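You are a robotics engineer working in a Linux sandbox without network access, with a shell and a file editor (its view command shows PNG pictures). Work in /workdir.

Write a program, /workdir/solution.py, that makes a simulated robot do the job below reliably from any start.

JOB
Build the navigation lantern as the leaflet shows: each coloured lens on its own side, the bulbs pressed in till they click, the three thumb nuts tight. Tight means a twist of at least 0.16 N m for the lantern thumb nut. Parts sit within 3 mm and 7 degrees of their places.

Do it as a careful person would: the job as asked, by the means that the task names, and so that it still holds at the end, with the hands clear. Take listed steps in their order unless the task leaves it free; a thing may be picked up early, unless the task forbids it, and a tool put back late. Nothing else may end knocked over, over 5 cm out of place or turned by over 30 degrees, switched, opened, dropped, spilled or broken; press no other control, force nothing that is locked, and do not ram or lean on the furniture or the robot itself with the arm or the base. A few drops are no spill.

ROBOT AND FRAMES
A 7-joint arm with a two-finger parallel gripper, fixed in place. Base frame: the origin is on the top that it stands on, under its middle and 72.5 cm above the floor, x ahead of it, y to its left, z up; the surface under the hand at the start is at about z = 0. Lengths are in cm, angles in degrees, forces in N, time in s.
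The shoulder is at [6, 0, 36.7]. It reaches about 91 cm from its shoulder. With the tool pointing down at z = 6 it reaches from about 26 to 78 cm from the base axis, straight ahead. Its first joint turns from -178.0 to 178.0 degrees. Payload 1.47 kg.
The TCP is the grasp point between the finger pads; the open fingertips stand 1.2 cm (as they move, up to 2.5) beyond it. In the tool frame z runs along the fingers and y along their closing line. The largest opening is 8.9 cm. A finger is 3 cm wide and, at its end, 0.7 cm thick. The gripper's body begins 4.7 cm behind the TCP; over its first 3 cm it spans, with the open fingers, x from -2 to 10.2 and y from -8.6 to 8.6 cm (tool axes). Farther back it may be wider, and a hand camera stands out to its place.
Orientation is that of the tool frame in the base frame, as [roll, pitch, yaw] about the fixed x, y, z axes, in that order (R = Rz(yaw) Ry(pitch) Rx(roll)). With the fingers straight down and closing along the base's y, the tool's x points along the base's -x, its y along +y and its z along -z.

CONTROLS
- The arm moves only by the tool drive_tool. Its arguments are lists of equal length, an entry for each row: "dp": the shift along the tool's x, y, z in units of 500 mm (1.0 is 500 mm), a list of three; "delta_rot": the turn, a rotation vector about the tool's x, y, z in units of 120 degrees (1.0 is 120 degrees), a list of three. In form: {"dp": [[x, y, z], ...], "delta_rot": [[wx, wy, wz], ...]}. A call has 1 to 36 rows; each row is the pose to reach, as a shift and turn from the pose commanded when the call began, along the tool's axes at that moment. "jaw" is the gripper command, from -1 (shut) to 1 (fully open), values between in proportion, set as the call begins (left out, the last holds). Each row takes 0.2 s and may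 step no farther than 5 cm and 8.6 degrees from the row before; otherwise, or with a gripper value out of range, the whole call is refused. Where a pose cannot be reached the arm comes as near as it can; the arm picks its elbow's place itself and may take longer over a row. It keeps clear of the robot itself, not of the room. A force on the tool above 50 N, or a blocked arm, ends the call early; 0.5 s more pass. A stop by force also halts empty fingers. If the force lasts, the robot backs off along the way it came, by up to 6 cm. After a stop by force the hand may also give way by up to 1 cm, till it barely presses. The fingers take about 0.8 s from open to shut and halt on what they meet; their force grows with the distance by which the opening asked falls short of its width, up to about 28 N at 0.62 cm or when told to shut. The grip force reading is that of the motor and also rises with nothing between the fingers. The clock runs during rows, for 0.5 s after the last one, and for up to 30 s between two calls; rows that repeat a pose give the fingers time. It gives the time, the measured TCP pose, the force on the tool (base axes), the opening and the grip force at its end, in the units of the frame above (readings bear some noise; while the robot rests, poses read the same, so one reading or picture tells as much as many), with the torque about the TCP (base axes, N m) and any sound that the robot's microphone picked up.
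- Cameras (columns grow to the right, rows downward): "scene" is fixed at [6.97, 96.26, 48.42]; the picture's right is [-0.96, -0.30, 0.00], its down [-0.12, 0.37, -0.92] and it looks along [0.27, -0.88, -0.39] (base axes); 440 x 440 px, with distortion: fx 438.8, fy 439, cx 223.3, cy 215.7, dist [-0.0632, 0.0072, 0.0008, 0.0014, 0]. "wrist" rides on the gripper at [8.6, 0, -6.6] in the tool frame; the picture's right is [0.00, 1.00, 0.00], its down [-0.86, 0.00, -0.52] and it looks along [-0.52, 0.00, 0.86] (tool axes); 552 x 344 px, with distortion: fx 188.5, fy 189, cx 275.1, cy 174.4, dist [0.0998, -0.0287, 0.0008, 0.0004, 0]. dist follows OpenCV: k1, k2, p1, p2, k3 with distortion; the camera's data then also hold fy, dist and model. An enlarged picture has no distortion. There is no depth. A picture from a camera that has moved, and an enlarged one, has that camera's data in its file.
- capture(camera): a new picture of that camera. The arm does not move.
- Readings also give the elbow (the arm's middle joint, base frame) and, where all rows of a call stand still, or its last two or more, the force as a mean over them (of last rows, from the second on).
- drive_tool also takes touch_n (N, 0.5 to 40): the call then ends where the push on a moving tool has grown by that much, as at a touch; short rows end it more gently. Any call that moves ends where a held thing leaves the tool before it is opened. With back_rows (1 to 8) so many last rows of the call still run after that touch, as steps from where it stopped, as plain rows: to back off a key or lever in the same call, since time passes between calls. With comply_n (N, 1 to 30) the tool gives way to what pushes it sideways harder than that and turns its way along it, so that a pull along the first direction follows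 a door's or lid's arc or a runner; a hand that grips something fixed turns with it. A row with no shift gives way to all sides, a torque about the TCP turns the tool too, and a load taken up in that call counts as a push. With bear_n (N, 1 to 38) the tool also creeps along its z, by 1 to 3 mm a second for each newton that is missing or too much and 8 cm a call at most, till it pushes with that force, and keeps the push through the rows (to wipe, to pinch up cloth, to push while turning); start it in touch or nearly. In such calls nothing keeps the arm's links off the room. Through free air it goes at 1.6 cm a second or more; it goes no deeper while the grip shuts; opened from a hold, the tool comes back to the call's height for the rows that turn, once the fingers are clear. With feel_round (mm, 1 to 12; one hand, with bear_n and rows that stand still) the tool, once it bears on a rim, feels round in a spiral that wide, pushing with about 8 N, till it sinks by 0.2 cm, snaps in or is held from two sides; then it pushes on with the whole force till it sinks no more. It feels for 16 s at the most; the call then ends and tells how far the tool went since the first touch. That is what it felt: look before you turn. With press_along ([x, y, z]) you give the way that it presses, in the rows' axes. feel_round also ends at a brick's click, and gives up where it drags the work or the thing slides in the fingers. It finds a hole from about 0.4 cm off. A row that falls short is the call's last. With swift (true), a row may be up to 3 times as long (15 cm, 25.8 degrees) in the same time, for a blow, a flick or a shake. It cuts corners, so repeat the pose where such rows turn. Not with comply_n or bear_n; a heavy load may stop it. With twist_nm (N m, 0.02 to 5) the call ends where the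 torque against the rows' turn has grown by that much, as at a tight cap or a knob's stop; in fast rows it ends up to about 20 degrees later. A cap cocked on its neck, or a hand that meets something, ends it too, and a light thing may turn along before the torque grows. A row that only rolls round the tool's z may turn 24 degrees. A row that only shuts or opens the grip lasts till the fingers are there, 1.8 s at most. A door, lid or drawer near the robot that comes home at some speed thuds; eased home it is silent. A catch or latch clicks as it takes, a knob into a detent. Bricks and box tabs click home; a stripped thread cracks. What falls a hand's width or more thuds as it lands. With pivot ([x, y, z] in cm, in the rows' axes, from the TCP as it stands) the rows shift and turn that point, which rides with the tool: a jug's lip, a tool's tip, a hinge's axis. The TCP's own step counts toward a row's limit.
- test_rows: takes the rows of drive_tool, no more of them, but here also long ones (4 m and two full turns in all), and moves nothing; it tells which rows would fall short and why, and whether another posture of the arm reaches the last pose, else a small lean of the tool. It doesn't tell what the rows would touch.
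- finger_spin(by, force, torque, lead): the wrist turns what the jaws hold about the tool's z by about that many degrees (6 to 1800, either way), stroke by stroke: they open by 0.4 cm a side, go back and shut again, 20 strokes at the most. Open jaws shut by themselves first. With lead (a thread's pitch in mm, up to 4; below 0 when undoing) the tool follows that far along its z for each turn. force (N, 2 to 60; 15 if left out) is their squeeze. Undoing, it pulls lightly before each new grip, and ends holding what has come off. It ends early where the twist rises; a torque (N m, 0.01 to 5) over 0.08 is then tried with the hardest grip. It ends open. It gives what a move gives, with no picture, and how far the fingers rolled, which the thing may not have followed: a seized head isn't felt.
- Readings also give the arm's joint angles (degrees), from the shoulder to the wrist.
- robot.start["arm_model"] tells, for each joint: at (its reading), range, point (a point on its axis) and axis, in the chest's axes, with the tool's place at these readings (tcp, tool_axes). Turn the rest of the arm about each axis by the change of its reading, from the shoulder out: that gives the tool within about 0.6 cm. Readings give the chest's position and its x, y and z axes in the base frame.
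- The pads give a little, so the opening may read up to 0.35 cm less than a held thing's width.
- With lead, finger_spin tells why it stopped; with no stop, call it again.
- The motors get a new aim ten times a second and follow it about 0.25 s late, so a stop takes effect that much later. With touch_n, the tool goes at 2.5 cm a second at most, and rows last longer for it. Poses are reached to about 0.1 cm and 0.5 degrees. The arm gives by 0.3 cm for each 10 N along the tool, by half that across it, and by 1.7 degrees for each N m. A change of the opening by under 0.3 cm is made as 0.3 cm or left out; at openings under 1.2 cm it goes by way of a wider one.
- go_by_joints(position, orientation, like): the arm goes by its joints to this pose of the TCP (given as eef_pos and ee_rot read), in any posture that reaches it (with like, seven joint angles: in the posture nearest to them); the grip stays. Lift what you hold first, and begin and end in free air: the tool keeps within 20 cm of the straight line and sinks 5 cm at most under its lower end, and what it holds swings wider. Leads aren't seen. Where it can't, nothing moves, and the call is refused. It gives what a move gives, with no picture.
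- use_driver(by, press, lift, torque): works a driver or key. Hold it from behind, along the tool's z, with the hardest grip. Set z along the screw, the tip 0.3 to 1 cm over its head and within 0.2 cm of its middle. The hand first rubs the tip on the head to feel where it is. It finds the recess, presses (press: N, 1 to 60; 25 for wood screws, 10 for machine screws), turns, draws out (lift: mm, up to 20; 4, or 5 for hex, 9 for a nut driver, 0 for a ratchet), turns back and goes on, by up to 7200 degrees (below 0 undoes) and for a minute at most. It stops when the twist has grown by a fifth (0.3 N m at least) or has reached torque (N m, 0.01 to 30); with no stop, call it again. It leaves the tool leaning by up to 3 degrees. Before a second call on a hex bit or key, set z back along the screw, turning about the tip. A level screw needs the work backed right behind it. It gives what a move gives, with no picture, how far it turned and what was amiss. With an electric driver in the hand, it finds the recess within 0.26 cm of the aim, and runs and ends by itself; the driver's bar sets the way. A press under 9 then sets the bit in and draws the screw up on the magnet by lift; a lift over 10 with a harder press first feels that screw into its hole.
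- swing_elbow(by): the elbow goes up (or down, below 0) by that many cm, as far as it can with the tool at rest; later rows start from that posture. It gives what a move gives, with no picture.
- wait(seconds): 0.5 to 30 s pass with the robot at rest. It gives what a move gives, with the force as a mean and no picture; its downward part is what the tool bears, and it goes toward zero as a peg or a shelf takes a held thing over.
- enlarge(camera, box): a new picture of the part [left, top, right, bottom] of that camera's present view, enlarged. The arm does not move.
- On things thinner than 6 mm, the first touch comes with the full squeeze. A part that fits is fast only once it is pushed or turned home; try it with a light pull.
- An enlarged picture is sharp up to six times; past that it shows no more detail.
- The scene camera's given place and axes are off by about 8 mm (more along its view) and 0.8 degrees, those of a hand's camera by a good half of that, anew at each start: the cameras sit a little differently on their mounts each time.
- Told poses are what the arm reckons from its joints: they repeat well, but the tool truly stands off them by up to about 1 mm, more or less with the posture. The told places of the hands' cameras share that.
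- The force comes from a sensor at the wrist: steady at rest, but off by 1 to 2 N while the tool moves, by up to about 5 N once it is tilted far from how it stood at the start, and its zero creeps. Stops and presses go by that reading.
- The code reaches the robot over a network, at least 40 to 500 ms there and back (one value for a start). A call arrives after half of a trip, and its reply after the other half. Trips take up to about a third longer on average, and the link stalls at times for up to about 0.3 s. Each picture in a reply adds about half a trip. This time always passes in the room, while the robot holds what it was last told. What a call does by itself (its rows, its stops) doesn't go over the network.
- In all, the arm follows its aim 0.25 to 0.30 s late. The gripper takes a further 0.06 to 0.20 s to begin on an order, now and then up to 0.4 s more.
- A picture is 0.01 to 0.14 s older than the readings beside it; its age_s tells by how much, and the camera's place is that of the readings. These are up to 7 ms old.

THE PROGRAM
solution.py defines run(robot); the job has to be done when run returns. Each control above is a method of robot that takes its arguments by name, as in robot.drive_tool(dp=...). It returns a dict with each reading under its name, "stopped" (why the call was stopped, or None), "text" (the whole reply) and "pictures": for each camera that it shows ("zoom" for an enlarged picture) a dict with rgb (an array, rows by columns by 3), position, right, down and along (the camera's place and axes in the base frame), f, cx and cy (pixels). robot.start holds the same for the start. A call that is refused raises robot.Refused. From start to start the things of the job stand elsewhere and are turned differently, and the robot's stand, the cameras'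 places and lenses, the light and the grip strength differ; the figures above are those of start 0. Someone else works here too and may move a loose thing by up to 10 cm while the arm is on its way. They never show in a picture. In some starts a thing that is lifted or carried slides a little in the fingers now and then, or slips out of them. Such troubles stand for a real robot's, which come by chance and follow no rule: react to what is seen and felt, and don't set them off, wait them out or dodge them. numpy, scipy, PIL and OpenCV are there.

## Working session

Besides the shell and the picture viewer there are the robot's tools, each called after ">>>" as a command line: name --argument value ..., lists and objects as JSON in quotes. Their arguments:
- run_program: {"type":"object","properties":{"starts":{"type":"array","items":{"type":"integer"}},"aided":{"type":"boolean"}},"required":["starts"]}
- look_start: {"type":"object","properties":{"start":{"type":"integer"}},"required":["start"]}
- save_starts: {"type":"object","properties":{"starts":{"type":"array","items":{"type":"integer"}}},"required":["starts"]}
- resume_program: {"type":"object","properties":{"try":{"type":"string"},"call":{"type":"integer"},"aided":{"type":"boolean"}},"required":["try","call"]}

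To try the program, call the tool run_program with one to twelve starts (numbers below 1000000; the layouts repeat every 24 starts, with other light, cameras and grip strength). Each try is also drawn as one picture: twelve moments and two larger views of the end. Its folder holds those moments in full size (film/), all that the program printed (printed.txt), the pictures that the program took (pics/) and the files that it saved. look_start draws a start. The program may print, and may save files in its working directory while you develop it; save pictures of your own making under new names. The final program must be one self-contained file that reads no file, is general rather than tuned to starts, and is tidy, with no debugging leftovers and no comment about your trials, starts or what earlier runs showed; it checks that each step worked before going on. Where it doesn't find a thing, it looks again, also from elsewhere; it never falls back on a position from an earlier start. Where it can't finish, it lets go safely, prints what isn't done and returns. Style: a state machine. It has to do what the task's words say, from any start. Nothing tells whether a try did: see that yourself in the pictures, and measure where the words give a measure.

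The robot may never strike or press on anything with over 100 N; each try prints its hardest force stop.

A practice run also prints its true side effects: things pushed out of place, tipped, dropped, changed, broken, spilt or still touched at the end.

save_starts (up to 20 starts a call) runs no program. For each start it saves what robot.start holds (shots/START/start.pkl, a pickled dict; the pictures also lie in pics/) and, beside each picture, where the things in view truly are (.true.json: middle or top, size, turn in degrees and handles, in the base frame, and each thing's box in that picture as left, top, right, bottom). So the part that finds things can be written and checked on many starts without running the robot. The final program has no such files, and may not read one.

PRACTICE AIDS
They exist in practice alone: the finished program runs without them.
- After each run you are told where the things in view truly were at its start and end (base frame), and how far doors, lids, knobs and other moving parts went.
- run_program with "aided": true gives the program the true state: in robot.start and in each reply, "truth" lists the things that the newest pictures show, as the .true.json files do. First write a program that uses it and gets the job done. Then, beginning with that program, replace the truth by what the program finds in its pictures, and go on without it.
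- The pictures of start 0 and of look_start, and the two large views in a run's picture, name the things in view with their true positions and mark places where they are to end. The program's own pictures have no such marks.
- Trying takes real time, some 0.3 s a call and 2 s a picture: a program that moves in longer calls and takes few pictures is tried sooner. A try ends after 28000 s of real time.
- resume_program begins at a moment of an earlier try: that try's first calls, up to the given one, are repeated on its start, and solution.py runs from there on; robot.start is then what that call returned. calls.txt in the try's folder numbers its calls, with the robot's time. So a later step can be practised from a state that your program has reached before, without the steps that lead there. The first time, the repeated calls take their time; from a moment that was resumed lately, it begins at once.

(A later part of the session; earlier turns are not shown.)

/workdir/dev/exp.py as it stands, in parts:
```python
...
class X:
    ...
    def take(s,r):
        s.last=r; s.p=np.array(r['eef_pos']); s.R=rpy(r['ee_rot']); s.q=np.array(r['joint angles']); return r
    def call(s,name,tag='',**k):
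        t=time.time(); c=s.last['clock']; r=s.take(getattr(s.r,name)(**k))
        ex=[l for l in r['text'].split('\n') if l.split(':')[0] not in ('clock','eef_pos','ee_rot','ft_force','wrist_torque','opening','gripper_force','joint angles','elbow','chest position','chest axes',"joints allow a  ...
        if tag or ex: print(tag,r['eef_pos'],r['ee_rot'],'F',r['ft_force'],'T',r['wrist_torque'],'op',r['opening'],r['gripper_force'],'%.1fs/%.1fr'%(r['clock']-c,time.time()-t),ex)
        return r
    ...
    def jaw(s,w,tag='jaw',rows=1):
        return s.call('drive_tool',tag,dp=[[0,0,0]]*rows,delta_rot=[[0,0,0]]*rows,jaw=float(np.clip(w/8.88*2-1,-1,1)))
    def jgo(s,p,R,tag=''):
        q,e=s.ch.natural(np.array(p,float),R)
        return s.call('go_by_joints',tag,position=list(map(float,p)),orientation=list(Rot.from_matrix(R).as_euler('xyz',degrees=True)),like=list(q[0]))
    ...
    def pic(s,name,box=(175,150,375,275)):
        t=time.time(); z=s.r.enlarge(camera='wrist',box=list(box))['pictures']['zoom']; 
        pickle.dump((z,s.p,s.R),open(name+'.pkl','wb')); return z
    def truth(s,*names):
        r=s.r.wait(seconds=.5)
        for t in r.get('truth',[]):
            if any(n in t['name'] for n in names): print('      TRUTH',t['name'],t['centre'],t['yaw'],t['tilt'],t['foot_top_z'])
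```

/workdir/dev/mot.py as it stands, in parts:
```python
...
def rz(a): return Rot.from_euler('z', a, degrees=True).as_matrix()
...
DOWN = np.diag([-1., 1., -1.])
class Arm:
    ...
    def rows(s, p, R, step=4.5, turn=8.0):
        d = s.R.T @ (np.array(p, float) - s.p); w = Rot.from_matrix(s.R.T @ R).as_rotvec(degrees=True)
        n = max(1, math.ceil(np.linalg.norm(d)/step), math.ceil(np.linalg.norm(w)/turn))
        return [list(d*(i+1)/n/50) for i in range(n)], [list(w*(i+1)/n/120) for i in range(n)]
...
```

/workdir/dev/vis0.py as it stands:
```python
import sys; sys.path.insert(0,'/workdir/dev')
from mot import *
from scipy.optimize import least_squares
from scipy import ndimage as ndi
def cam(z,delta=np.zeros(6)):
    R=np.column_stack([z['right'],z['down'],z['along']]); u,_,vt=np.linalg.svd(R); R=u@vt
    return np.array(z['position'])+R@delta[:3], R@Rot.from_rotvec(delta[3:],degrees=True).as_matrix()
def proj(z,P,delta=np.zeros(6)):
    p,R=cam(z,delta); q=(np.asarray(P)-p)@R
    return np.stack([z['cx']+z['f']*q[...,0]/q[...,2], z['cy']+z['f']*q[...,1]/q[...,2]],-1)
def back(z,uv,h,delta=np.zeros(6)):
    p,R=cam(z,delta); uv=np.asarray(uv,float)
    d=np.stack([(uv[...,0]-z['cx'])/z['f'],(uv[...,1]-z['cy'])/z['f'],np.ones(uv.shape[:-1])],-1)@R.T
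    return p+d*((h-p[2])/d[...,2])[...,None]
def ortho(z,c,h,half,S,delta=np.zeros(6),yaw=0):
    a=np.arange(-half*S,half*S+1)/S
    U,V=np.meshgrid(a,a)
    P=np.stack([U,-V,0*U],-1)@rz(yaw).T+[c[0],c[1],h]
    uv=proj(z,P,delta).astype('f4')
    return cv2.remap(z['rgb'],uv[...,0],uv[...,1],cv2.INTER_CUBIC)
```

```bash
cd /workdir; cat > dev/exp2.py <<'E'

class Y(X):
    """tracks the commanded pose"""
    def __init__(s,robot):
        X.__init__(s,robot); s.cp,s.cR=s.p.copy(),s.R.copy()
    def mv(s,p,R=None,step=4.5,hold=0,tag='',**k):
        R=s.cR if R is None else R; p=np.array(p,float)
        o=type('o',(),{})(); o.p,o.R=s.cp,s.cR
        dp,dr=Arm.rows(o,p,R,step)
        r=s.call('drive_tool',tag,dp=dp+dp[-1:]*hold,delta_rot=dr+dr[-1:]*hold,**k)
        if 'stopped in' in r['text'] or r['stopped'] or 'bear_n' in k or 'comply_n' in k:
            if 'touch_n' in k and 'bear_n' not in k and 'comply_n' not in k:
                d=p-s.cp; s.cp=s.cp+d*((s.p-s.cp)@d)/(d@d)
            else: s.cp,s.cR=s.p.copy(),s.R.copy()
        else: s.cp,s.cR=p,R
        if tag: print('      err',((s.p-s.cp)*10).round(1))
        return r
    def hop(s,p,R,z=24):
        s.mv([s.cp[0],s.cp[1],z]); s.jgo([p[0],p[1],z],R); s.cp,s.cR=np.array([p[0],p[1],z],float),R
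        print('   jgo err',((s.p-s.cp)*10).round(1))
        s.mv(p,R,step=2); print('   hop err',((s.p-s.cp)*10).round(1))
C=np.array([32.337,6.837]); YAW=-1.55
def at(r,a,z): return np.array([C[0]+r*np.cos(np.radians(a+YAW)),C[1]+r*np.sin(np.radians(a+YAW)),z])
def up(h): return np.array([0,0,h])
E
cat > /tmp/t.py <<'E'
def run(robot):
    x=Y(robot); x.mv([40,11,36]); W=(135,130,415,305)
    def pick(p,R,op,name,box=(175,150,375,275)):
        p=np.array(p,float); x.jaw(op,''); x.hop(p+up(3),R); x.pic(name+'0',box); x.mv(p,R,step=.5,tag=name+' down'); x.jaw(0); x.mv(p+up(6),step=1); x.pic(name+'1',box)
    def put(t,R,drop,op,name,*who,box=(175,150,375,275)):
        x.hop(t,R); x.pic(name+'2',box); x.mv(t-up(drop),step=.25,touch_n=5,tag=name+' touch'); x.call('wait','wait',seconds=.5); x.pic(name+'3',box); x.jaw(op); x.truth('base',*who)
    pick([20.35,-26.7+.7,6.7],rz(90)@DOWN,1.8,'s')
    put(at(2.82-.7,112.5,11),rz(112.5+180+YAW)@DOWN,2.8,1.2,'s','screen')
    pick([21.12,22.81,6.8],rz(-90)@DOWN,2,'r',W)
    put(at(5.4,56.25,10.6),rz(56.25-90+YAW)@DOWN,2.2,1.3,'r','red',box=W)
    pick([21.08,36.43,6.8],rz(-90)@DOWN,2,'g',W)
    put(at(5.4,-56.25,10.6),rz(-56.25-90+YAW)@DOWN,2.2,1.3,'g','green',box=W)
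    pick([25.25,25.45,6.8],rz(-7.2-90)@DOWN,2,'w',W)
    put(at(5.4,180,10.6),rz(-90+YAW)@DOWN,2.2,1.3,'w','white',box=W)
    pick([39.385,-15.41,4.7],rz(-179.4+90-34)@DOWN,4,'d',W)
    put(at(0,0,18.8),rz(YAW+90-34)@DOWN,8.5,3.2,'d','deck',box=W)
E
cat dev/mot.py dev/chain.py dev/exp.py dev/exp2.py /tmp/t.py > solution.py
```

```text
(no output)
```

>>> run_program --starts '[0]' --aided true

```text
start 0: the program ran to its end; ended at 125 s after 91 calls; force stops 0; side effects: none; picture: runs/014_start0/film.png
truly, at the start (base frame, cm): lantern base middle [32.4, 7.0, 7.5], turned 88.0 degrees; red port lens middle [20.5, 23.0, 3.2], turned -90.0 degrees; light screen middle [20.5, -10.5, 3.1], turned -90.0 degrees; white stern lens middle [26.6, 25.5, 3.2], turned 85.0 degrees; light screen middle [20.5, -18.5, 3.1], turned -90.0 degrees; green starboard lens middle [20.5, 36.5, 3.2], turned -90.0 degrees; light screen middle [20.5, -26.5, 3.1], turned -90.0 degrees; middle deck middle [39.3, -15.4, 2.6], turned -90.0 degrees; round anchor lens middle [40.0, 21.6, 3.2], turned 105.0 degrees; lantern top middle [37.6, 43.0, 2.6], turned 38.0 degrees; lantern bulb middle [31.8, -4.1, 0.8], turned 63.0 degrees; lantern bulb middle [28.8, -17.2, 1.7], turned -39.0 degrees; lantern bulb middle [26.5, -21.5, 2.7], turned -90.0 degrees; lantern bulb middle [31.5, -35.5, 0.8], turned 12.0 degrees; lantern thumb nut middle [38.0, -24.9, 1.7], turned 97.0 degrees; lantern thumb nut middle [33.3, -31.0, 1.7], turned -25.0 degrees
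truly, at the end (base frame, cm): lantern base middle [32.4, 7.0, 7.5], turned 88.0 degrees; red port lens middle [34.9, 10.7, 5.7], turned -34.0 degrees; light screen middle [20.5, -10.5, 3.1], turned -90.0 degrees; white stern lens middle [28.2, 7.1, 5.7], turned 87.0 degrees; light screen middle [20.5, -18.5, 3.1], turned -90.0 degrees; middle deck middle [32.4, 6.9, 8.9], turned 88.0 degrees; round anchor lens middle [40.0, 21.6, 3.2], turned 105.0 degrees; lantern top middle [37.6, 43.0, 2.6], turned 38.0 degrees; lantern bulb middle [31.8, -4.1, 0.8], turned 63.0 degrees; lantern bulb middle [28.9, -17.4, 1.7], turned -67.0 degrees; lantern bulb middle [26.5, -21.5, 2.7], turned -90.0 degrees; lantern bulb middle [31.5, -35.5, 0.8], turned 12.0 degrees; lantern thumb nut middle [33.3, -31.0, 1.7], turned -25.0 degrees; lens board middle [31.5, 30.0, 0.8], turned -90.0 degrees; leaflet middle [59.4, 7.2, 13.3], turned -90.0 degrees; bulb board middle [31.5, -19.0, 1.1], turned -90.0 degrees
-146.0 4 [3.6, 8.5]
 [35.19, 2.25, 9.74] [179.8, -0.1, 32.3] F [0.0, -0.2, -0.2] T [0.02, -0.01, 0.0] op 2.0 0.1 2.1s/1.0r ['mean force: [0.03, -0.1, -0.24]']
   jgo err [-0.6  0.5  0. ]
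   hop err [-0.3  0.  -0.3]
w down [25.25, 25.45, 6.77] [-179.9, 0.1, 82.8] F [0.1, -0.1, -0.1] T [0.02, 0.0, 0.0] op 2.0 0.0 2.1s/1.1r []
      err [ 0.   0.  -0.3]
jaw [25.25, 25.45, 6.77] [-179.9, 0.1, 82.8] F [0.0, -0.2, 0.0] T [0.03, -0.03, 0.0] op 0.64 27.4 1.2s/1.1r ['mean force: [0.16, -0.06, -0.02]']
   jgo err [ 0.  -0.4  0.1]
   hop err [-0.4 -0.5 -0.1]
w touch [27.0, 7.0, 9.27] [179.6, -0.1, 88.5] F [1.4, 0.7, -0.2] T [0.08, -0.05, 0.09] op 0.64 27.8 2.3s/2.9r ["stopped in row 8: the force on the tool changed by as much as was asked; the commanded pose now lies on the row's line, as far along as the tool got"]
      err [0.6 0.2 0. ]
wait [27.01, 7.0, 9.28] [179.7, -0.1, 88.6] F [2.6, 0.7, -1.0] T [0.08, -0.13, 0.06] op 0.64 27.5 1.0s/1.8r ['mean force: [2.28, 0.75, -0.77]']
jaw [26.9, 7.01, 9.28] [-179.8, 0.1, 88.6] F [0.0, -0.4, -0.5] T [0.06, 0.0, 0.01] op 1.28 0.0 1.3s/1.4r ['mean force: [0.84, 0.07, -0.57]']
      TRUTH lantern base [32.4, 7.0, 7.5] 88.0 0 [0.0, 15.0]
      TRUTH white stern lens [28.2, 7.1, 5.7] 87.0 0 [3.4, 7.9]
 [26.9, 7.01, 9.28] [-179.8, 0.1, 88.6] F [0.1, 0.0, -0.3] T [0.0, 0.01, 0.01] op 4.0 0.0 2.2s/0.9r ['mean force: [0.08, -0.13, -0.38]']
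   jgo err [ 0.2 -0.6 -0.2]
   hop err [-0.2  0.2  0. ]
d down [39.44, -15.42, 4.86] [179.6, -0.2, 56.6] F [-0.4, -0.2, 3.9] T [-0.02, -0.06, 0.0] op 4.0 0.2 1.8s/1.5r []
      err [ 0.5 -0.1  1.6]
jaw [39.34, -15.45, 4.78] [179.8, 0.2, 56.6] F [-0.6, 0.4, 3.4] T [0.04, -0.08, -0.01] op 2.16 27.7 1.2s/2.1r ['mean force: [-0.43, 0.35, 4.01]']
   jgo err [ 0.3  0.1 -0.1]
   hop err [-0.5 -0.2 -0.6]
d touch [32.31, 6.88, 11.06] [-180.0, 0.0, -125.6] F [-0.3, -0.3, 0.8] T [0.07, 0.02, 0.01] op 2.16 28.5 7.3s/11.3r ["stopped in row 33: the force on the tool changed by as much as was asked; the commanded pose now lies on the row's line, as far along as the tool got"]
      err [-0.3  0.4  0. ]
wait [32.32, 6.88, 11.06] [-180.0, 0.0, -125.5] F [-0.3, -0.1, 0.3] T [0.05, 0.02, 0.02] op 2.16 28.4 1.0s/3.4r ['mean force: [-0.28, -0.06, 0.28]']
jaw [32.31, 6.88, 11.05] [-180.0, 0.0, -125.5] F [0.1, -0.2, -0.1] T [0.04, 0.0, 0.01] op 3.19 0.0 1.1s/1.9r ['mean force: [-0.12, -0.11, 0.08]']
      TRUTH lantern base [32.4, 7.0, 7.5] 88.0 0 [0.0, 15.0]
      TRUTH middle deck [32.4, 6.9, 8.9] 88.0 0 [7.9, 9.8]
```

```bash
cd /workdir; cut -c1-170 runs/014_start0/printed.txt | head -56; cat > dev/pk.py <<'E'
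import sys,pickle,cv2,numpy as np
n=int(sys.argv[1]); ims=[]
for f in sys.argv[2:]:
    d=pickle.load(open(f,'rb')); z=d[0] if isinstance(d,(tuple,list)) else d
    i=cv2.resize(np.ascontiguousarray(z['rgb'][:,:,::-1]),(552,347)); cv2.putText(i,f.split('/')[-1],(4,14),0,.5,(255,0,255)); ims.append(i)
while len(ims)%n: ims.append(ims[0]*0)
cv2.imwrite('/workdir/pics/v.png',np.vstack([np.hstack(ims[i:i+n]) for i in range(0,len(ims),n)]))
E
python3 dev/pk.py 3 runs/014_start0/{s,r,w,d}{0,1,3}.pkl
```

```text
 [40.03, 10.95, 36.0] [-180.0, 0.1, 180.0] F [-0.1, 0.0, -0.2] T [0.02, -0.01, 0.0] op 1.85 0.1 1.7s/0.9r ['mean force: [-0.18, 0.02, -0.19]']
   jgo err [-0.4 -0.5  0.3]
   hop err [ 0.4 -0.2  0. ]
s down [20.33, -25.95, 6.65] [179.9, 0.0, -89.9] F [-0.1, 0.0, -0.1] T [0.02, -0.02, 0.01] op 1.8 0.1 1.9s/1.1r []
      err [-0.2  0.5 -0.5]
jaw [20.38, -25.97, 6.66] [-180.0, 0.0, -89.9] F [1.2, -0.1, 0.1] T [0.03, -0.06, -0.01] op 0.33 25.4 1.2s/1.7r ['mean force: [0.46, 0.12, 0.32]']
   jgo err [-0.2  0.3 -0.3]
   hop err [-0.3  0.2 -0.4]
s touch [31.6, 8.85, 9.91] [179.9, 0.0, 110.9] F [-0.2, 1.3, 0.5] T [0.08, 0.02, 0.0] op 0.29 24.9 2.1s/2.5r ["stopped in row 7: the force on the tool changed by as much 
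      err [0.2 0.3 0. ]
wait [31.6, 8.85, 9.92] [179.9, 0.0, 110.9] F [-0.6, 1.0, 0.3] T [0.1, -0.02, 0.0] op 0.29 24.6 1.0s/1.3r ['mean force: [-0.4, 1.22, 0.44]']
jaw [31.59, 8.84, 9.91] [179.9, 0.0, 110.9] F [-0.1, -0.1, 0.0] T [0.02, 0.0, 0.0] op 1.21 0.0 1.1s/1.0r ['mean force: [-0.15, 0.2, 0.07]']
      TRUTH lantern base [32.4, 7.0, 7.5] 88.0 0 [0.0, 15.0]
      TRUTH light screen [20.5, -10.5, 3.1] -90.0 0 [0.9, 5.2]
      TRUTH light screen [20.5, -18.5, 3.1] -90.0 0 [0.9, 5.2]
      TRUTH light screen [31.3, 9.7, 6.0] 111.0 10 [3.6, 8.4]
 [31.6, 8.85, 9.91] [179.9, 0.0, 110.9] F [-0.1, 0.0, 0.0] T [0.0, -0.02, -0.01] op 2.0 0.0 2.3s/0.7r ['mean force: [-0.06, -0.04, -0.03]']
   jgo err [-0.5  0.   0.1]
   hop err [-0.5 -0.1 -0.1]
r down [21.11, 22.81, 6.83] [179.9, 0.1, 90.2] F [-0.2, -0.2, -0.1] T [0.04, -0.04, 0.0] op 2.0 0.1 2.1s/1.3r []
      err [-0.1  0.   0.3]
jaw [21.1, 22.81, 6.82] [179.9, 0.1, 90.2] F [-0.1, -0.2, 0.1] T [0.05, 0.0, -0.01] op 0.64 27.5 1.2s/1.6r ['mean force: [-0.14, -0.11, 0.03]']
   jgo err [0.6 0.1 0.3]
   hop err [ 0.1 -0.2 -0.4]
r touch [35.51, 11.25, 9.33] [180.0, 0.0, 144.6] F [-0.9, -0.4, 2.7] T [-0.01, -0.02, 0.0] op 0.64 27.7 2.2s/2.4r ["stopped in row 7: the force on the tool changed by as 
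      err [0.5 0.1 0. ]
wait [35.5, 11.25, 9.33] [180.0, 0.0, 144.6] F [-0.1, 0.1, 0.0] T [-0.01, -0.03, 0.0] op 0.64 27.3 1.0s/1.3r ['mean force: [-0.15, -0.1, 0.09]']
jaw [35.42, 11.2, 9.33] [180.0, 0.0, 144.6] F [-0.1, 0.0, 0.0] T [0.01, -0.01, 0.0] op 1.28 0.0 1.1s/0.9r ['mean force: [-0.05, 0.0, -0.06]']
      TRUTH lantern base [32.4, 7.0, 7.5] 88.0 0 [0.0, 15.0]
      TRUTH red port lens [34.9, 10.7, 5.7] -34.0 0 [3.4, 7.9]
 [35.42, 11.2, 9.32] [180.0, 0.0, 144.6] F [-0.1, 0.0, -0.1] T [0.0, -0.02, 0.01] op 2.0 0.1 2.1s/0.6r ['mean force: [-0.03, 0.03, -0.1]']
   jgo err [-0.5  0.8 -0.5]
   hop err [ 0.  -0.2 -0.7]
g down [21.08, 36.4, 6.78] [-180.0, 0.1, 89.9] F [-0.1, -0.3, -0.2] T [0.05, -0.02, 0.02] op 2.0 0.1 2.1s/1.1r []
      err [ 0.  -0.3 -0.2]
jaw [21.08, 36.41, 6.76] [-180.0, 0.1, 89.9] F [-0.2, 0.0, -0.1] T [0.02, -0.03, 0.02] op 0.64 27.9 1.4s/1.5r ['mean force: [-0.04, 0.0, -0.03]']
   jgo err [-0.  -0.8  0.4]
   hop err [-0.2 -0.4 -0.3]
g touch [35.19, 2.24, 9.75] [179.8, -0.1, 32.3] F [-0.2, 0.0, 0.7] T [0.0, 0.03, 0.0] op 0.64 27.3 1.7s/1.9r ["stopped in row 5: the force on the tool changed by as much 
      err [-0.2 -0.3  0. ]
wait [35.19, 2.25, 9.75] [179.8, -0.1, 32.3] F [-0.1, 0.0, -0.1] T [-0.01, 0.01, 0.01] op 0.64 26.9 1.0s/1.3r ['mean force: [-0.1, -0.12, 0.1]']
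jaw [35.19, 2.25, 9.75] [179.8, -0.1, 32.3] F [0.1, -0.1, -0.3] T [0.02, 0.01, 0.01] op 1.28 0.1 1.1s/1.3r ['mean force: [-0.02, -0.08, -0.16]']
      TRUTH lantern base [32.4, 7.0, 7.5] 88.0 0 [0.0, 15.0]
      TRUTH green starboard lens [34.8, 3.1, 6.1] -146.0 4 [3.6, 8.5]
 [35.19, 2.25, 9.74] [179.8, -0.1, 32.3] F [0.0, -0.2, -0.2] T [0.02, -0.01, 0.0] op 2.0 0.1 2.1s/1.0r ['mean force: [0.03, -0.1, -0.24]']
   jgo err [-0.6  0.5  0. ]
   hop err [-0.3  0.  -0.3]
w down [25.25, 25.45, 6.77] [-179.9, 0.1, 82.8] F [0.1, -0.1, -0.1] T [0.02, 0.0, 0.0] op 2.0 0.0 2.1s/1.1r []
      err [ 0.   0.  -0.3]
jaw [25.25, 25.45, 6.77] [-179.9, 0.1, 82.8] F [0.0, -0.2, 0.0] T [0.03, -0.03, 0.0] op 0.64 27.4 1.2s/1.1r ['mean force: [0.16, -0.06, -0.02]']
   jgo err [ 0.  -0.4  0.1]
   hop err [-0.4 -0.5 -0.1]
w touch [27.0, 7.0, 9.27] [179.6, -0.1, 88.5] F [1.4, 0.7, -0.2] T [0.08, -0.05, 0.09] op 0.64 27.8 2.3s/2.9r ["stopped in row 8: the force on the tool changed by as much
      err [0.6 0.2 0. ]
wait [27.01, 7.0, 9.28] [179.7, -0.1, 88.6] F [2.6, 0.7, -1.0] T [0.08, -0.13, 0.06] op 0.64 27.5 1.0s/1.8r ['mean force: [2.28, 0.75, -0.77]']
jaw [26.9, 7.01, 9.28] [-179.8, 0.1, 88.6] F [0.0, -0.4, -0.5] T [0.06, 0.0, 0.01] op 1.28 0.0 1.3s/1.4r ['mean force: [0.84, 0.07, -0.57]']
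```

View /workdir/pics/v.png

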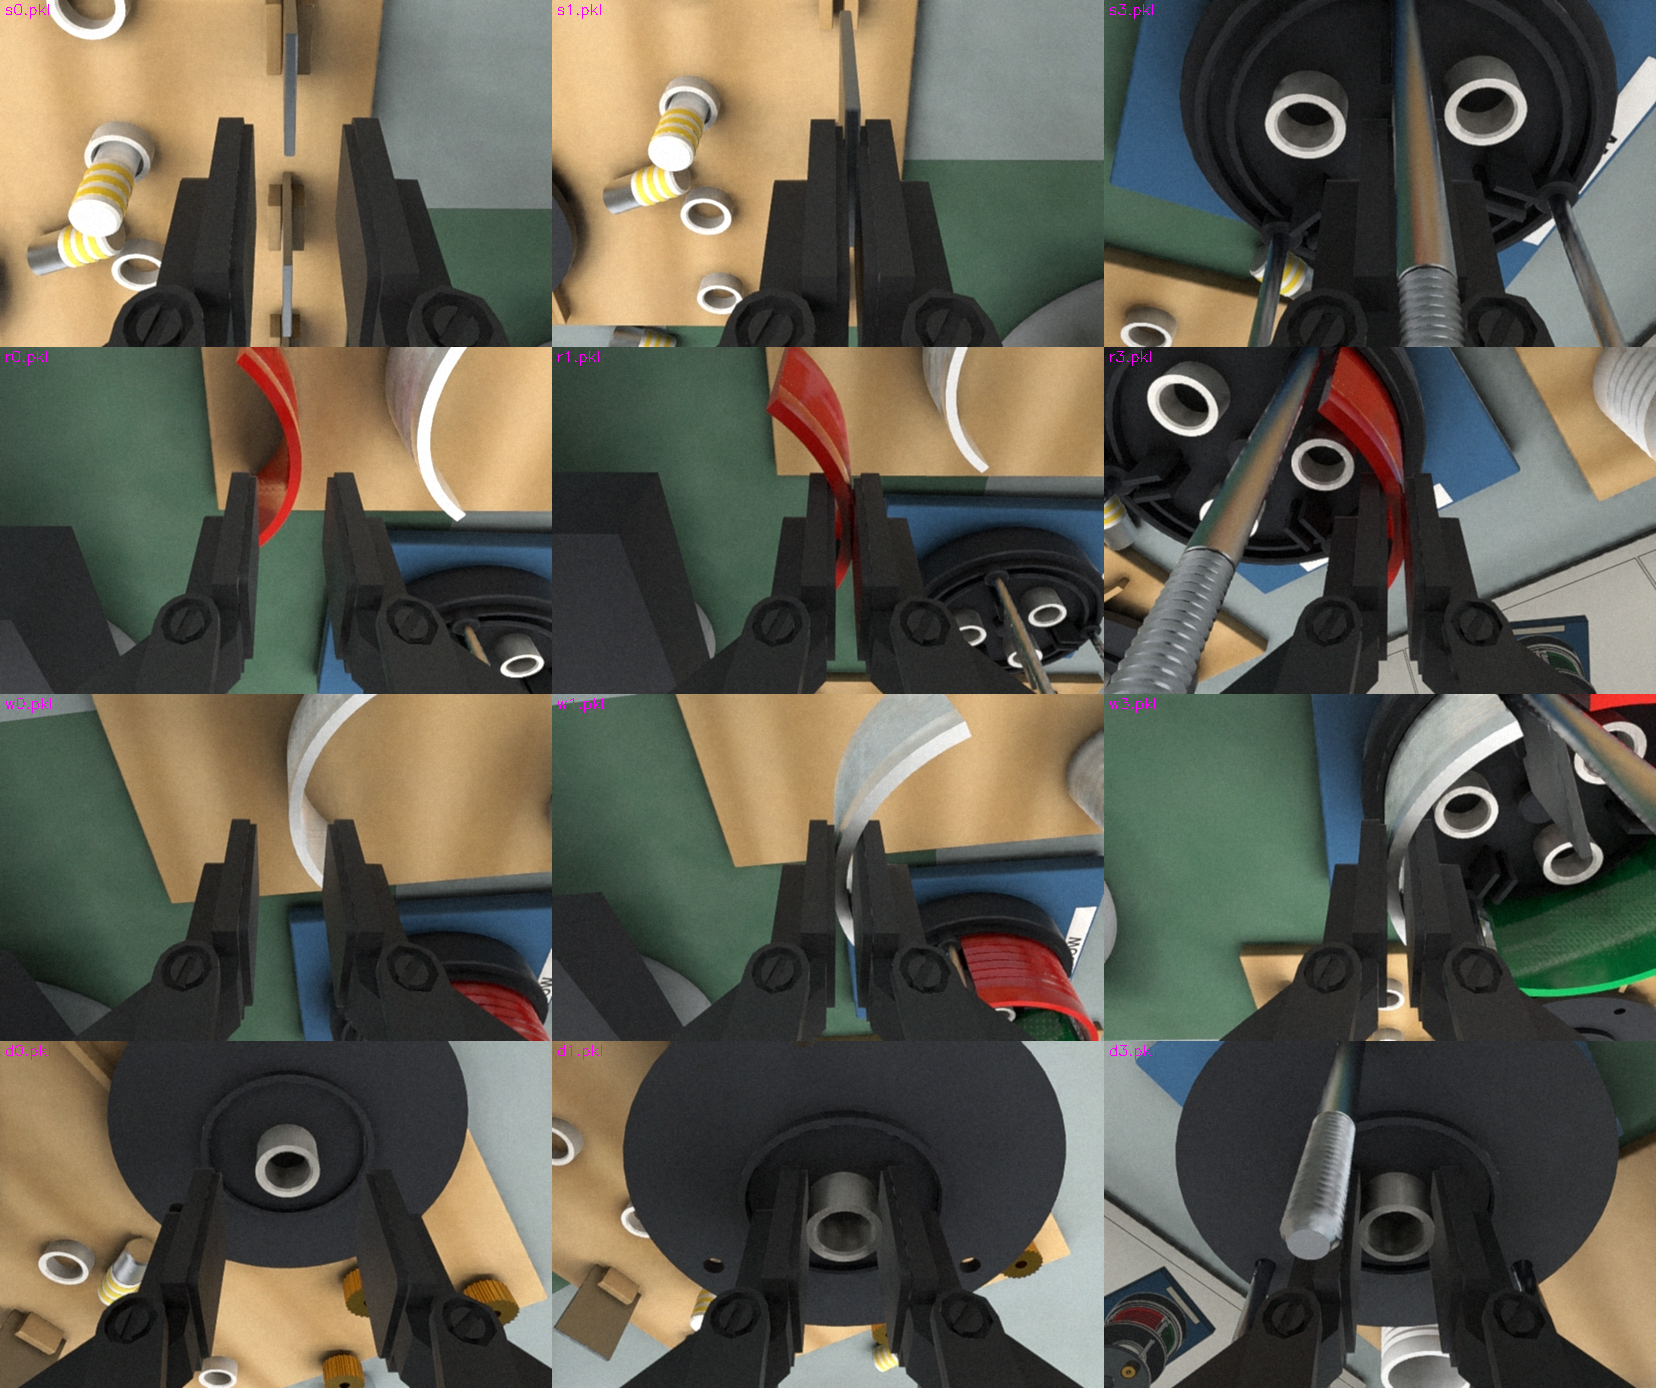

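```bash
cd /workdir; ls runs/014_start0/film runs/014_start0/pics | head -50; python3 -c "
import cv2
i=cv2.imread('runs/014_start0/film.png'); print(i.shape)"
```

```text
runs/014_start0/film:
00_0s.png
01_13s.png
02_25s.png
03_37s.png
04_48s.png
05_61s.png
06_66s.png
07_77s.png
08_90s.png
09_102s.png
10_115s.png
11_125s.png

runs/014_start0/pics:
000_scene.json
000_scene.png
000_wrist.json
000_wrist.png
007_zoom.json
007_zoom.png
012_zoom.json
012_zoom.png
017_zoom.json
017_zoom.png
021_zoom.json
021_zoom.png
029_zoom.json
029_zoom.png
034_zoom.json
034_zoom.png
039_zoom.json
039_zoom.png
043_zoom.json
043_zoom.png
051_zoom.json
051_zoom.png
056_zoom.json
056_zoom.png
061_zoom.json
061_zoom.png
064_zoom.json
064_zoom.png
073_zoom.json
073_zoom.png
078_zoom.json
078_zoom.png
083_zoom.json
083_zoom.png
086_zoom.json
(1000, 1280, 3)
```

View /workdir/runs/014_start0/film.png

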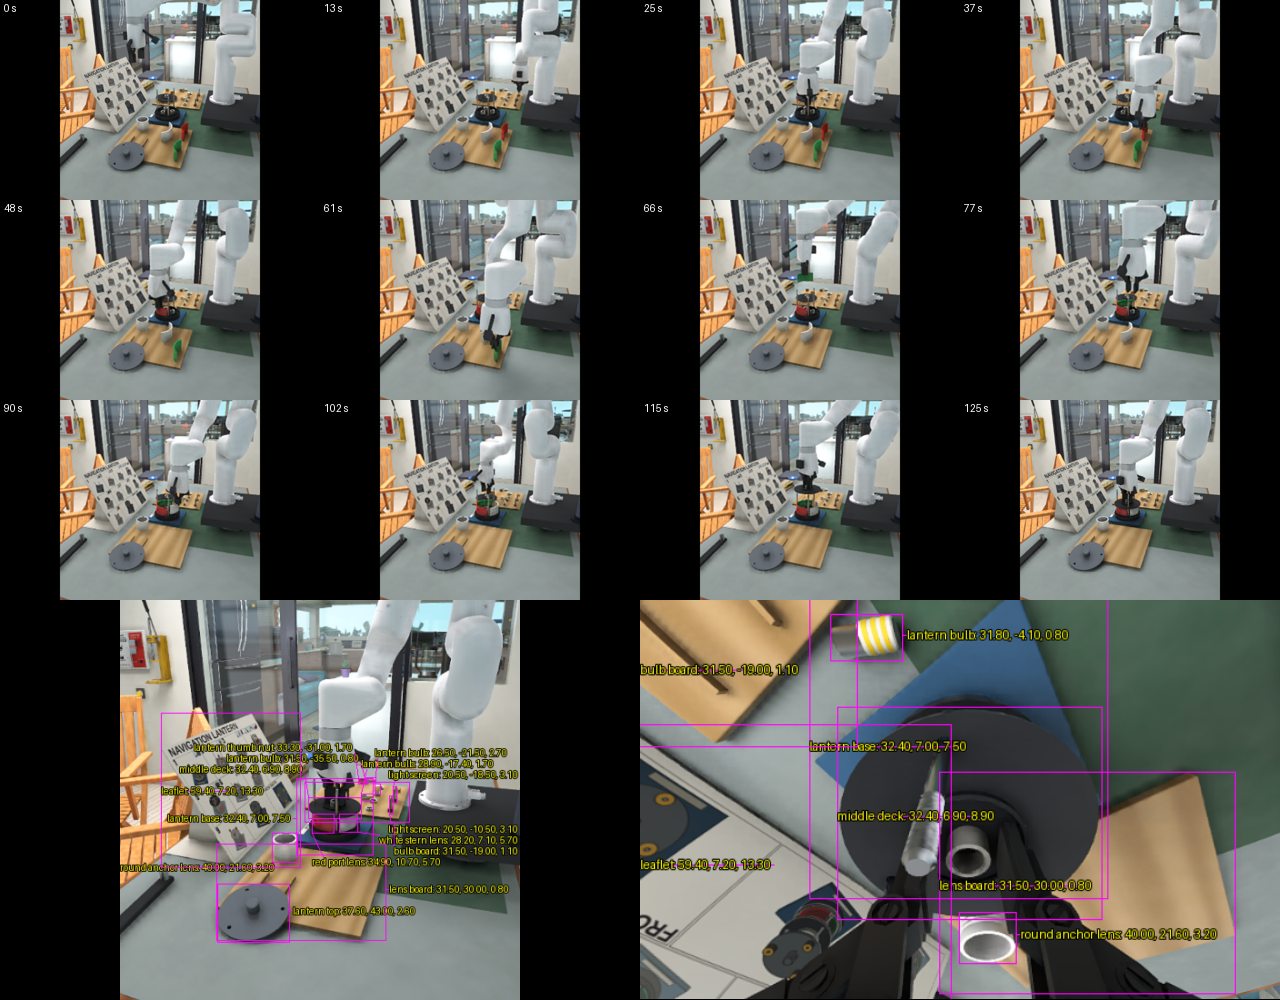

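```bash
cd /workdir; sed -n 14,22p runs/014_start0/calls.txt | cut -c1-150; tail -3 runs/014_start0/calls.txt | cut -c1-150
cat > /tmp/t.py <<'E'
def run(robot):
    x=Y(robot); W=(135,130,415,305)
    x.call=lambda name,tag='',**k: x.take(getattr(robot,name)(**k))
    def probe(t,R,drop,tag):
        x.mv(t+up(.5),R,step=.5); x.mv(t,R,step=.25); x.mv(t-up(drop),step=.2,touch_n=5); z=x.p.copy(); r=x.call('wait',seconds=.5)
        print(tag,'z %.2f'%z[2],'off',(R.T@(z-t)*10).round(1)[:2],'F',(R.T@r['ft_force']).round(1)); x.mv(t+up(.5),step=.5)
    R=rz(112.5+180+YAW)@DOWN
    for dr in (-.2,0,.1,.2,.3,.4,.5):
        probe(at(2.12+dr,112.5,11),R,2.2,'screen r %.2f'%dr)
    for dy in (-.25,-.15,.15,.25):
        probe(at(2.32,112.5,11)+R[:,1]*dy,R,2.2,'screen y %.2f'%dy)
    probe(at(2.32,112.5,11),R,2.2,'screen'); x.mv(at(2.32,112.5,9.15),step=.25,touch_n=5); x.jaw(1.2); x.truth('screen'); x.mv(at(2.32,112.5,20))
    p=np.array([21.12,22.81,6.8]); R=rz(-90)@DOWN
    x.jaw(2); x.hop(p+up(3),R); x.mv(p,step=.5); x.jaw(0); x.mv(p+up(6),step=1)
    R=rz(56.25-90+YAW)@DOWN; x.hop(at(5.28,56.25,11),R)
    for dr in (-.3,-.2,-.1,0,.1,.2,.3):
        probe(at(5.28+dr,56.25,10.5),R,1.6,'lens r %.2f'%dr)
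    for da in (-3,-2,-1,1,2,3):
        probe(at(5.28,56.25+da,10.5),rz(da)@R,1.6,'lens a %.2f'%da)
    for dx in (-.3,-.2,-.1,.1,.2,.3):
        probe(at(5.28,56.25,10.5)+R[:,0]*dx,R,1.6,'lens x %.2f'%dx)
    x.truth('base')
E
cat dev/mot.py dev/chain.py dev/exp.py dev/exp2.py /tmp/t.py > solution.py
```

```text
14 21.5 s enlarge
15 23.5 s drive_tool
16 24.5 s wait
17 24.6 s enlarge
18 25.6 s drive_tool
19 26.7 s wait
20 27.9 s drive_tool
21 29.3 s drive_tool
22 31.2 s go_by_joints
89 123.0 s enlarge
90 124.0 s drive_tool
91 125.1 s wait
```

>>> resume_program --try "014_start0" --call 17 --aided true

```text
start 0: the program ran to its end; ended at 236 s after 170 calls; force stops 0; side effects: lantern red is still touched; picture: runs/015_start0/film.png
truly, at the start (base frame, cm): lantern base middle [32.4, 7.0, 7.5], turned 88.0 degrees; red port lens middle [20.5, 23.0, 3.2], turned -90.0 degrees; light screen middle [20.5, -10.5, 3.1], turned -90.0 degrees; white stern lens middle [26.6, 25.5, 3.2], turned 85.0 degrees; light screen middle [20.5, -18.5, 3.1], turned -90.0 degrees; green starboard lens middle [20.5, 36.5, 3.2], turned -90.0 degrees; light screen middle [20.5, -26.5, 3.1], turned -90.0 degrees; middle deck middle [39.3, -15.4, 2.6], turned -90.0 degrees; round anchor lens middle [40.0, 21.6, 3.2], turned 105.0 degrees; lantern top middle [37.6, 43.0, 2.6], turned 38.0 degrees; lantern bulb middle [31.8, -4.1, 0.8], turned 63.0 degrees; lantern bulb middle [28.8, -17.2, 1.7], turned -39.0 degrees; lantern bulb middle [26.5, -21.5, 2.7], turned -90.0 degrees; lantern bulb middle [31.5, -35.5, 0.8], turned 12.0 degrees; lantern thumb nut middle [38.0, -24.9, 1.7], turned 97.0 degrees; lantern thumb nut middle [33.3, -31.0, 1.7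], turned -25.0 degrees
truly, at the end (base frame, cm): lantern base middle [32.4, 7.0, 7.5], turned 88.0 degrees; red port lens middle [34.6, 10.9, 7.5], turned -33.0 degrees; light screen middle [20.5, -10.5, 3.1], turned -90.0 degrees; white stern lens middle [26.6, 25.5, 3.2], turned 85.0 degrees; light screen middle [20.5, -18.5, 3.1], turned -90.0 degrees; green starboard lens middle [20.5, 36.5, 3.2], turned -90.0 degrees; light screen middle [31.4, 9.5, 5.6], turned 111.0 degrees; middle deck middle [39.2, -15.4, 2.6], turned -90.0 degrees; round anchor lens middle [40.0, 21.6, 3.2], turned 105.0 degrees; lantern top middle [37.6, 43.0, 2.6], turned 38.0 degrees; lantern bulb middle [31.8, -4.1, 0.8], turned 63.0 degrees; lantern bulb middle [28.9, -17.4, 1.7], turned -67.0 degrees; lantern bulb middle [26.5, -21.5, 2.7], turned -90.0 degrees; lantern bulb middle [31.5, -35.5, 0.8], turned 12.0 degrees; lantern thumb nut middle [38.0, -24.9, 1.7], turned 97.0 degrees; lantern thumb nut middle [33.3, -31.0, 1.7], turned -25.0 degrees
screen r -0.20 z 9.95 off [-0.1 -0.2] F [-0.1  1.7  0.2]
screen r 0.00 z 9.94 off [-0.   0.2] F [-0.2  1.9  0. ]
screen r 0.10 z 9.14 off [0.3 0.2] F [ 0.1  0.6 -0.2]
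screen r 0.20 z 9.16 off [0.7 0.4] F [ 0.2  0.5 -0.2]
screen r 0.30 z 10.27 off [-0.1  0.1] F [-1.  -0.6 -0.3]
screen r 0.40 z 10.35 off [0.4 0.1] F [-0.2 -0.2 -0.2]
screen r 0.50 z 10.33 off [0.5 0.1] F [-0.1  0.8  0.2]
screen y -0.25 z 10.84 off [0.2 0. ] F [-0.  -0.2 -0.3]
screen y -0.15 z 10.85 off [ 0.1 -0.3] F [-0.3 -0.2 -0.2]
screen y 0.15 z 9.15 off [-0.1 -0.2] F [-0.2 -0.2 -0.2]
screen y 0.25 z 9.15 off [ 0.1 -0.8] F [-0.1  0.1 -0.1]
screen z 10.81 off [ 0.6 -0.2] F [-0.  -0.2 -0.3]
      TRUTH light screen [20.5, -10.5, 3.1] -90.0 0 [0.9, 5.2]
      TRUTH light screen [20.5, -18.5, 3.1] -90.0 0 [0.9, 5.2]
      TRUTH light screen [31.5, 9.6, 5.6] 111.0 1 [3.4, 7.7]
   jgo err [-0.3  0.4  0. ]
   hop err [ 0.   0.1 -0.4]
   jgo err [ 0.1 -0.4  0.2]
   hop err [-0.1 -0.3 -0.5]
lens r -0.30 z 9.96 off [-0.3  0.2] F [-0.4  0.3  0.2]
lens r -0.20 z 9.92 off [0.1 0.1] F [-0.4  0.   0. ]
lens r -0.10 z 9.93 off [0.1 0.3] F [-0.3 -0.2  0. ]
lens r 0.00 z 9.89 off [-0.4  0.5] F [ 0.1 -0.1 -0.2]
lens r 0.10 z 9.87 off [-0.3  0.6] F [ 0.   0.2 -0.1]
lens r 0.20 z 9.25 off [-0.5  0.2] F [-0.3  0.1  0.1]
lens r 0.30 z 9.68 off [0.1 0.1] F [-0.1 -0.1 -0.1]
lens a -3.00 z 9.76 off [ 0.4 -0.1] F [-0.2  0.4  0.1]
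lens a -2.00 z 9.25 off [0.1 0.6] F [-0.2  0.5 -0.5]
lens a -1.00 z 9.25 off [-0.  1.] F [-0.2  0.8 -0.1]
lens a 1.00 z 9.93 off [-0.4  1. ] F [-0.   0.1  0.4]
lens a 2.00 z 9.89 off [-0.7  0.3] F [-0.2  0.  -0.4]
lens a 3.00 z 9.93 off [-0.6  0.4] F [-1.8  2.   0.3]
lens x -0.30 z 9.71 off [-0.1  0. ] F [ 0.1 -0.1  0.4]
lens x -0.20 z 9.66 off [-0.1  0.8] F [-0.4  1.6 -0.1]
lens x -0.10 z 9.91 off [-0.2  0.4] F [-0.3  0.3 -0.3]
lens x 0.10 z 9.90 off [-0.4 -0.3] F [-0.3  0.1  0.3]
lens x 0.20 z 9.91 off [-0.1  0. ] F [-0.1  0.1 -0.1]
lens x 0.30 z 9.87 off [-0.1  1. ] F [-1.5  1.2  0. ]
      TRUTH lantern base [32.4, 7.0, 7.5] 88.0 0 [0.0, 15.0]
```

```bash
cd /workdir; cat > /tmp/m.py <<'E'
import sys; sys.path.insert(0,'dev')
from vis0 import *
d=np.array([-0.421,0.523,0.055,0.147,-0.28,-0.169])
C=np.array([32.337,6.837]); YAW=-1.55
def at(r,a,z): return np.stack([C[0]+r*np.cos(np.radians(a+YAW)),C[1]+r*np.sin(np.radians(a+YAW)),z+0*a],-1)
def ring(z,c,h):
    g=z['rgb'].astype('f4').mean(2); c=c.copy()
    for it in range(3):
        th=np.linspace(0,2*np.pi,60,endpoint=False); r=np.arange(0.5,1.4,0.01)
        P=np.stack([c[0]+np.outer(np.cos(th),r),c[1]+np.outer(np.sin(th),r),np.full((60,len(r)),h)],-1)
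        uv=proj(z,P,d).astype('f4'); pr=cv2.remap(g,uv[...,0],uv[...,1],cv2.INTER_CUBIC)
        dd=ndi.gaussian_filter1d(pr,2.0,axis=1,order=1)
        ri,ro=r[dd.argmax(1)],r[dd.argmin(1)]
        f=lambda x: np.r_[ri-x[2]-x[0]*np.cos(th)-x[1]*np.sin(th), ro-x[3]-x[0]*np.cos(th)-x[1]*np.sin(th)]
        q=least_squares(f,[0,0,.77,1.12],loss='cauchy',f_scale=0.01); c=c+q.x[:2]
    return c,q.x[2:],np.median(abs(q.fun))
ims=[]
for n in 's2 s3 r2 r3 g2 g3 w2 w3'.split():
    z,p,R=pickle.load(open(f'runs/014_start0/{n}.pkl','rb'))
    for a in (56.25,180,-56.25):
        c0=at(2.843,np.array(a),0.)[:2]; c,r,e=ring(z,c0,4.58)
        if e<.02: print(n,a,'world',((c-c0)*10).round(2),'tool',(R[:2,:2].T@(c-c0)*10).round(2),r.round(3),e.round(3))
E
python3 /tmp/m.py; python3 dev/pk.py 2 runs/014_start0/{s2,r2,g2,w2}.pkl
```

```text
s2 56.25 world [ 0.43 -0.17] tool [-0.31  0.34] [0.806 1.148] 0.009
s2 180 world [-0.06 -0.48] tool [-0.43 -0.23] [0.805 1.151] 0.012
s3 56.25 world [ 0.31 -0.3 ] tool [-0.39  0.18] [0.807 1.144] 0.008
s3 180 world [-0.25 -0.69] tool [-0.56 -0.48] [0.808 1.143] 0.008
r2 56.25 world [-0.1  -1.69] tool [-0.9  -1.43] [0.869 1.142] 0.011
r2 180 world [-0.89 -1.87] tool [-0.35 -2.04] [0.836 1.151] 0.008
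r3 56.25 world [-0.27 -1.72] tool [-0.77 -1.56] [0.849 1.159] 0.009
r3 180 world [-1.19 -2.19] tool [-0.29 -2.48] [0.822 1.156] 0.008
g2 56.25 world [-1.37  1.85] tool [-0.17 -2.3 ] [0.771 1.149] 0.01
g2 -56.25 world [-1.58  1.21] tool [-0.69 -1.87] [0.873 1.142] 0.013
g3 56.25 world [-1.73  1.95] tool [-0.42 -2.57] [0.772 1.151] 0.01
g3 -56.25 world [-1.79  1.05] tool [-0.95 -1.84] [0.888 1.155] 0.006
w2 -56.25 world [ 1.87 -0.64] tool [-0.58  1.89] [0.823 1.157] 0.016
w3 180 world [ 1.37 -0.6 ] tool [-0.57  1.38] [0.875 1.159] 0.01
w3 -56.25 world [ 2.28 -1.05] tool [-0.99  2.3 ] [0.774 1.164] 0.017
```

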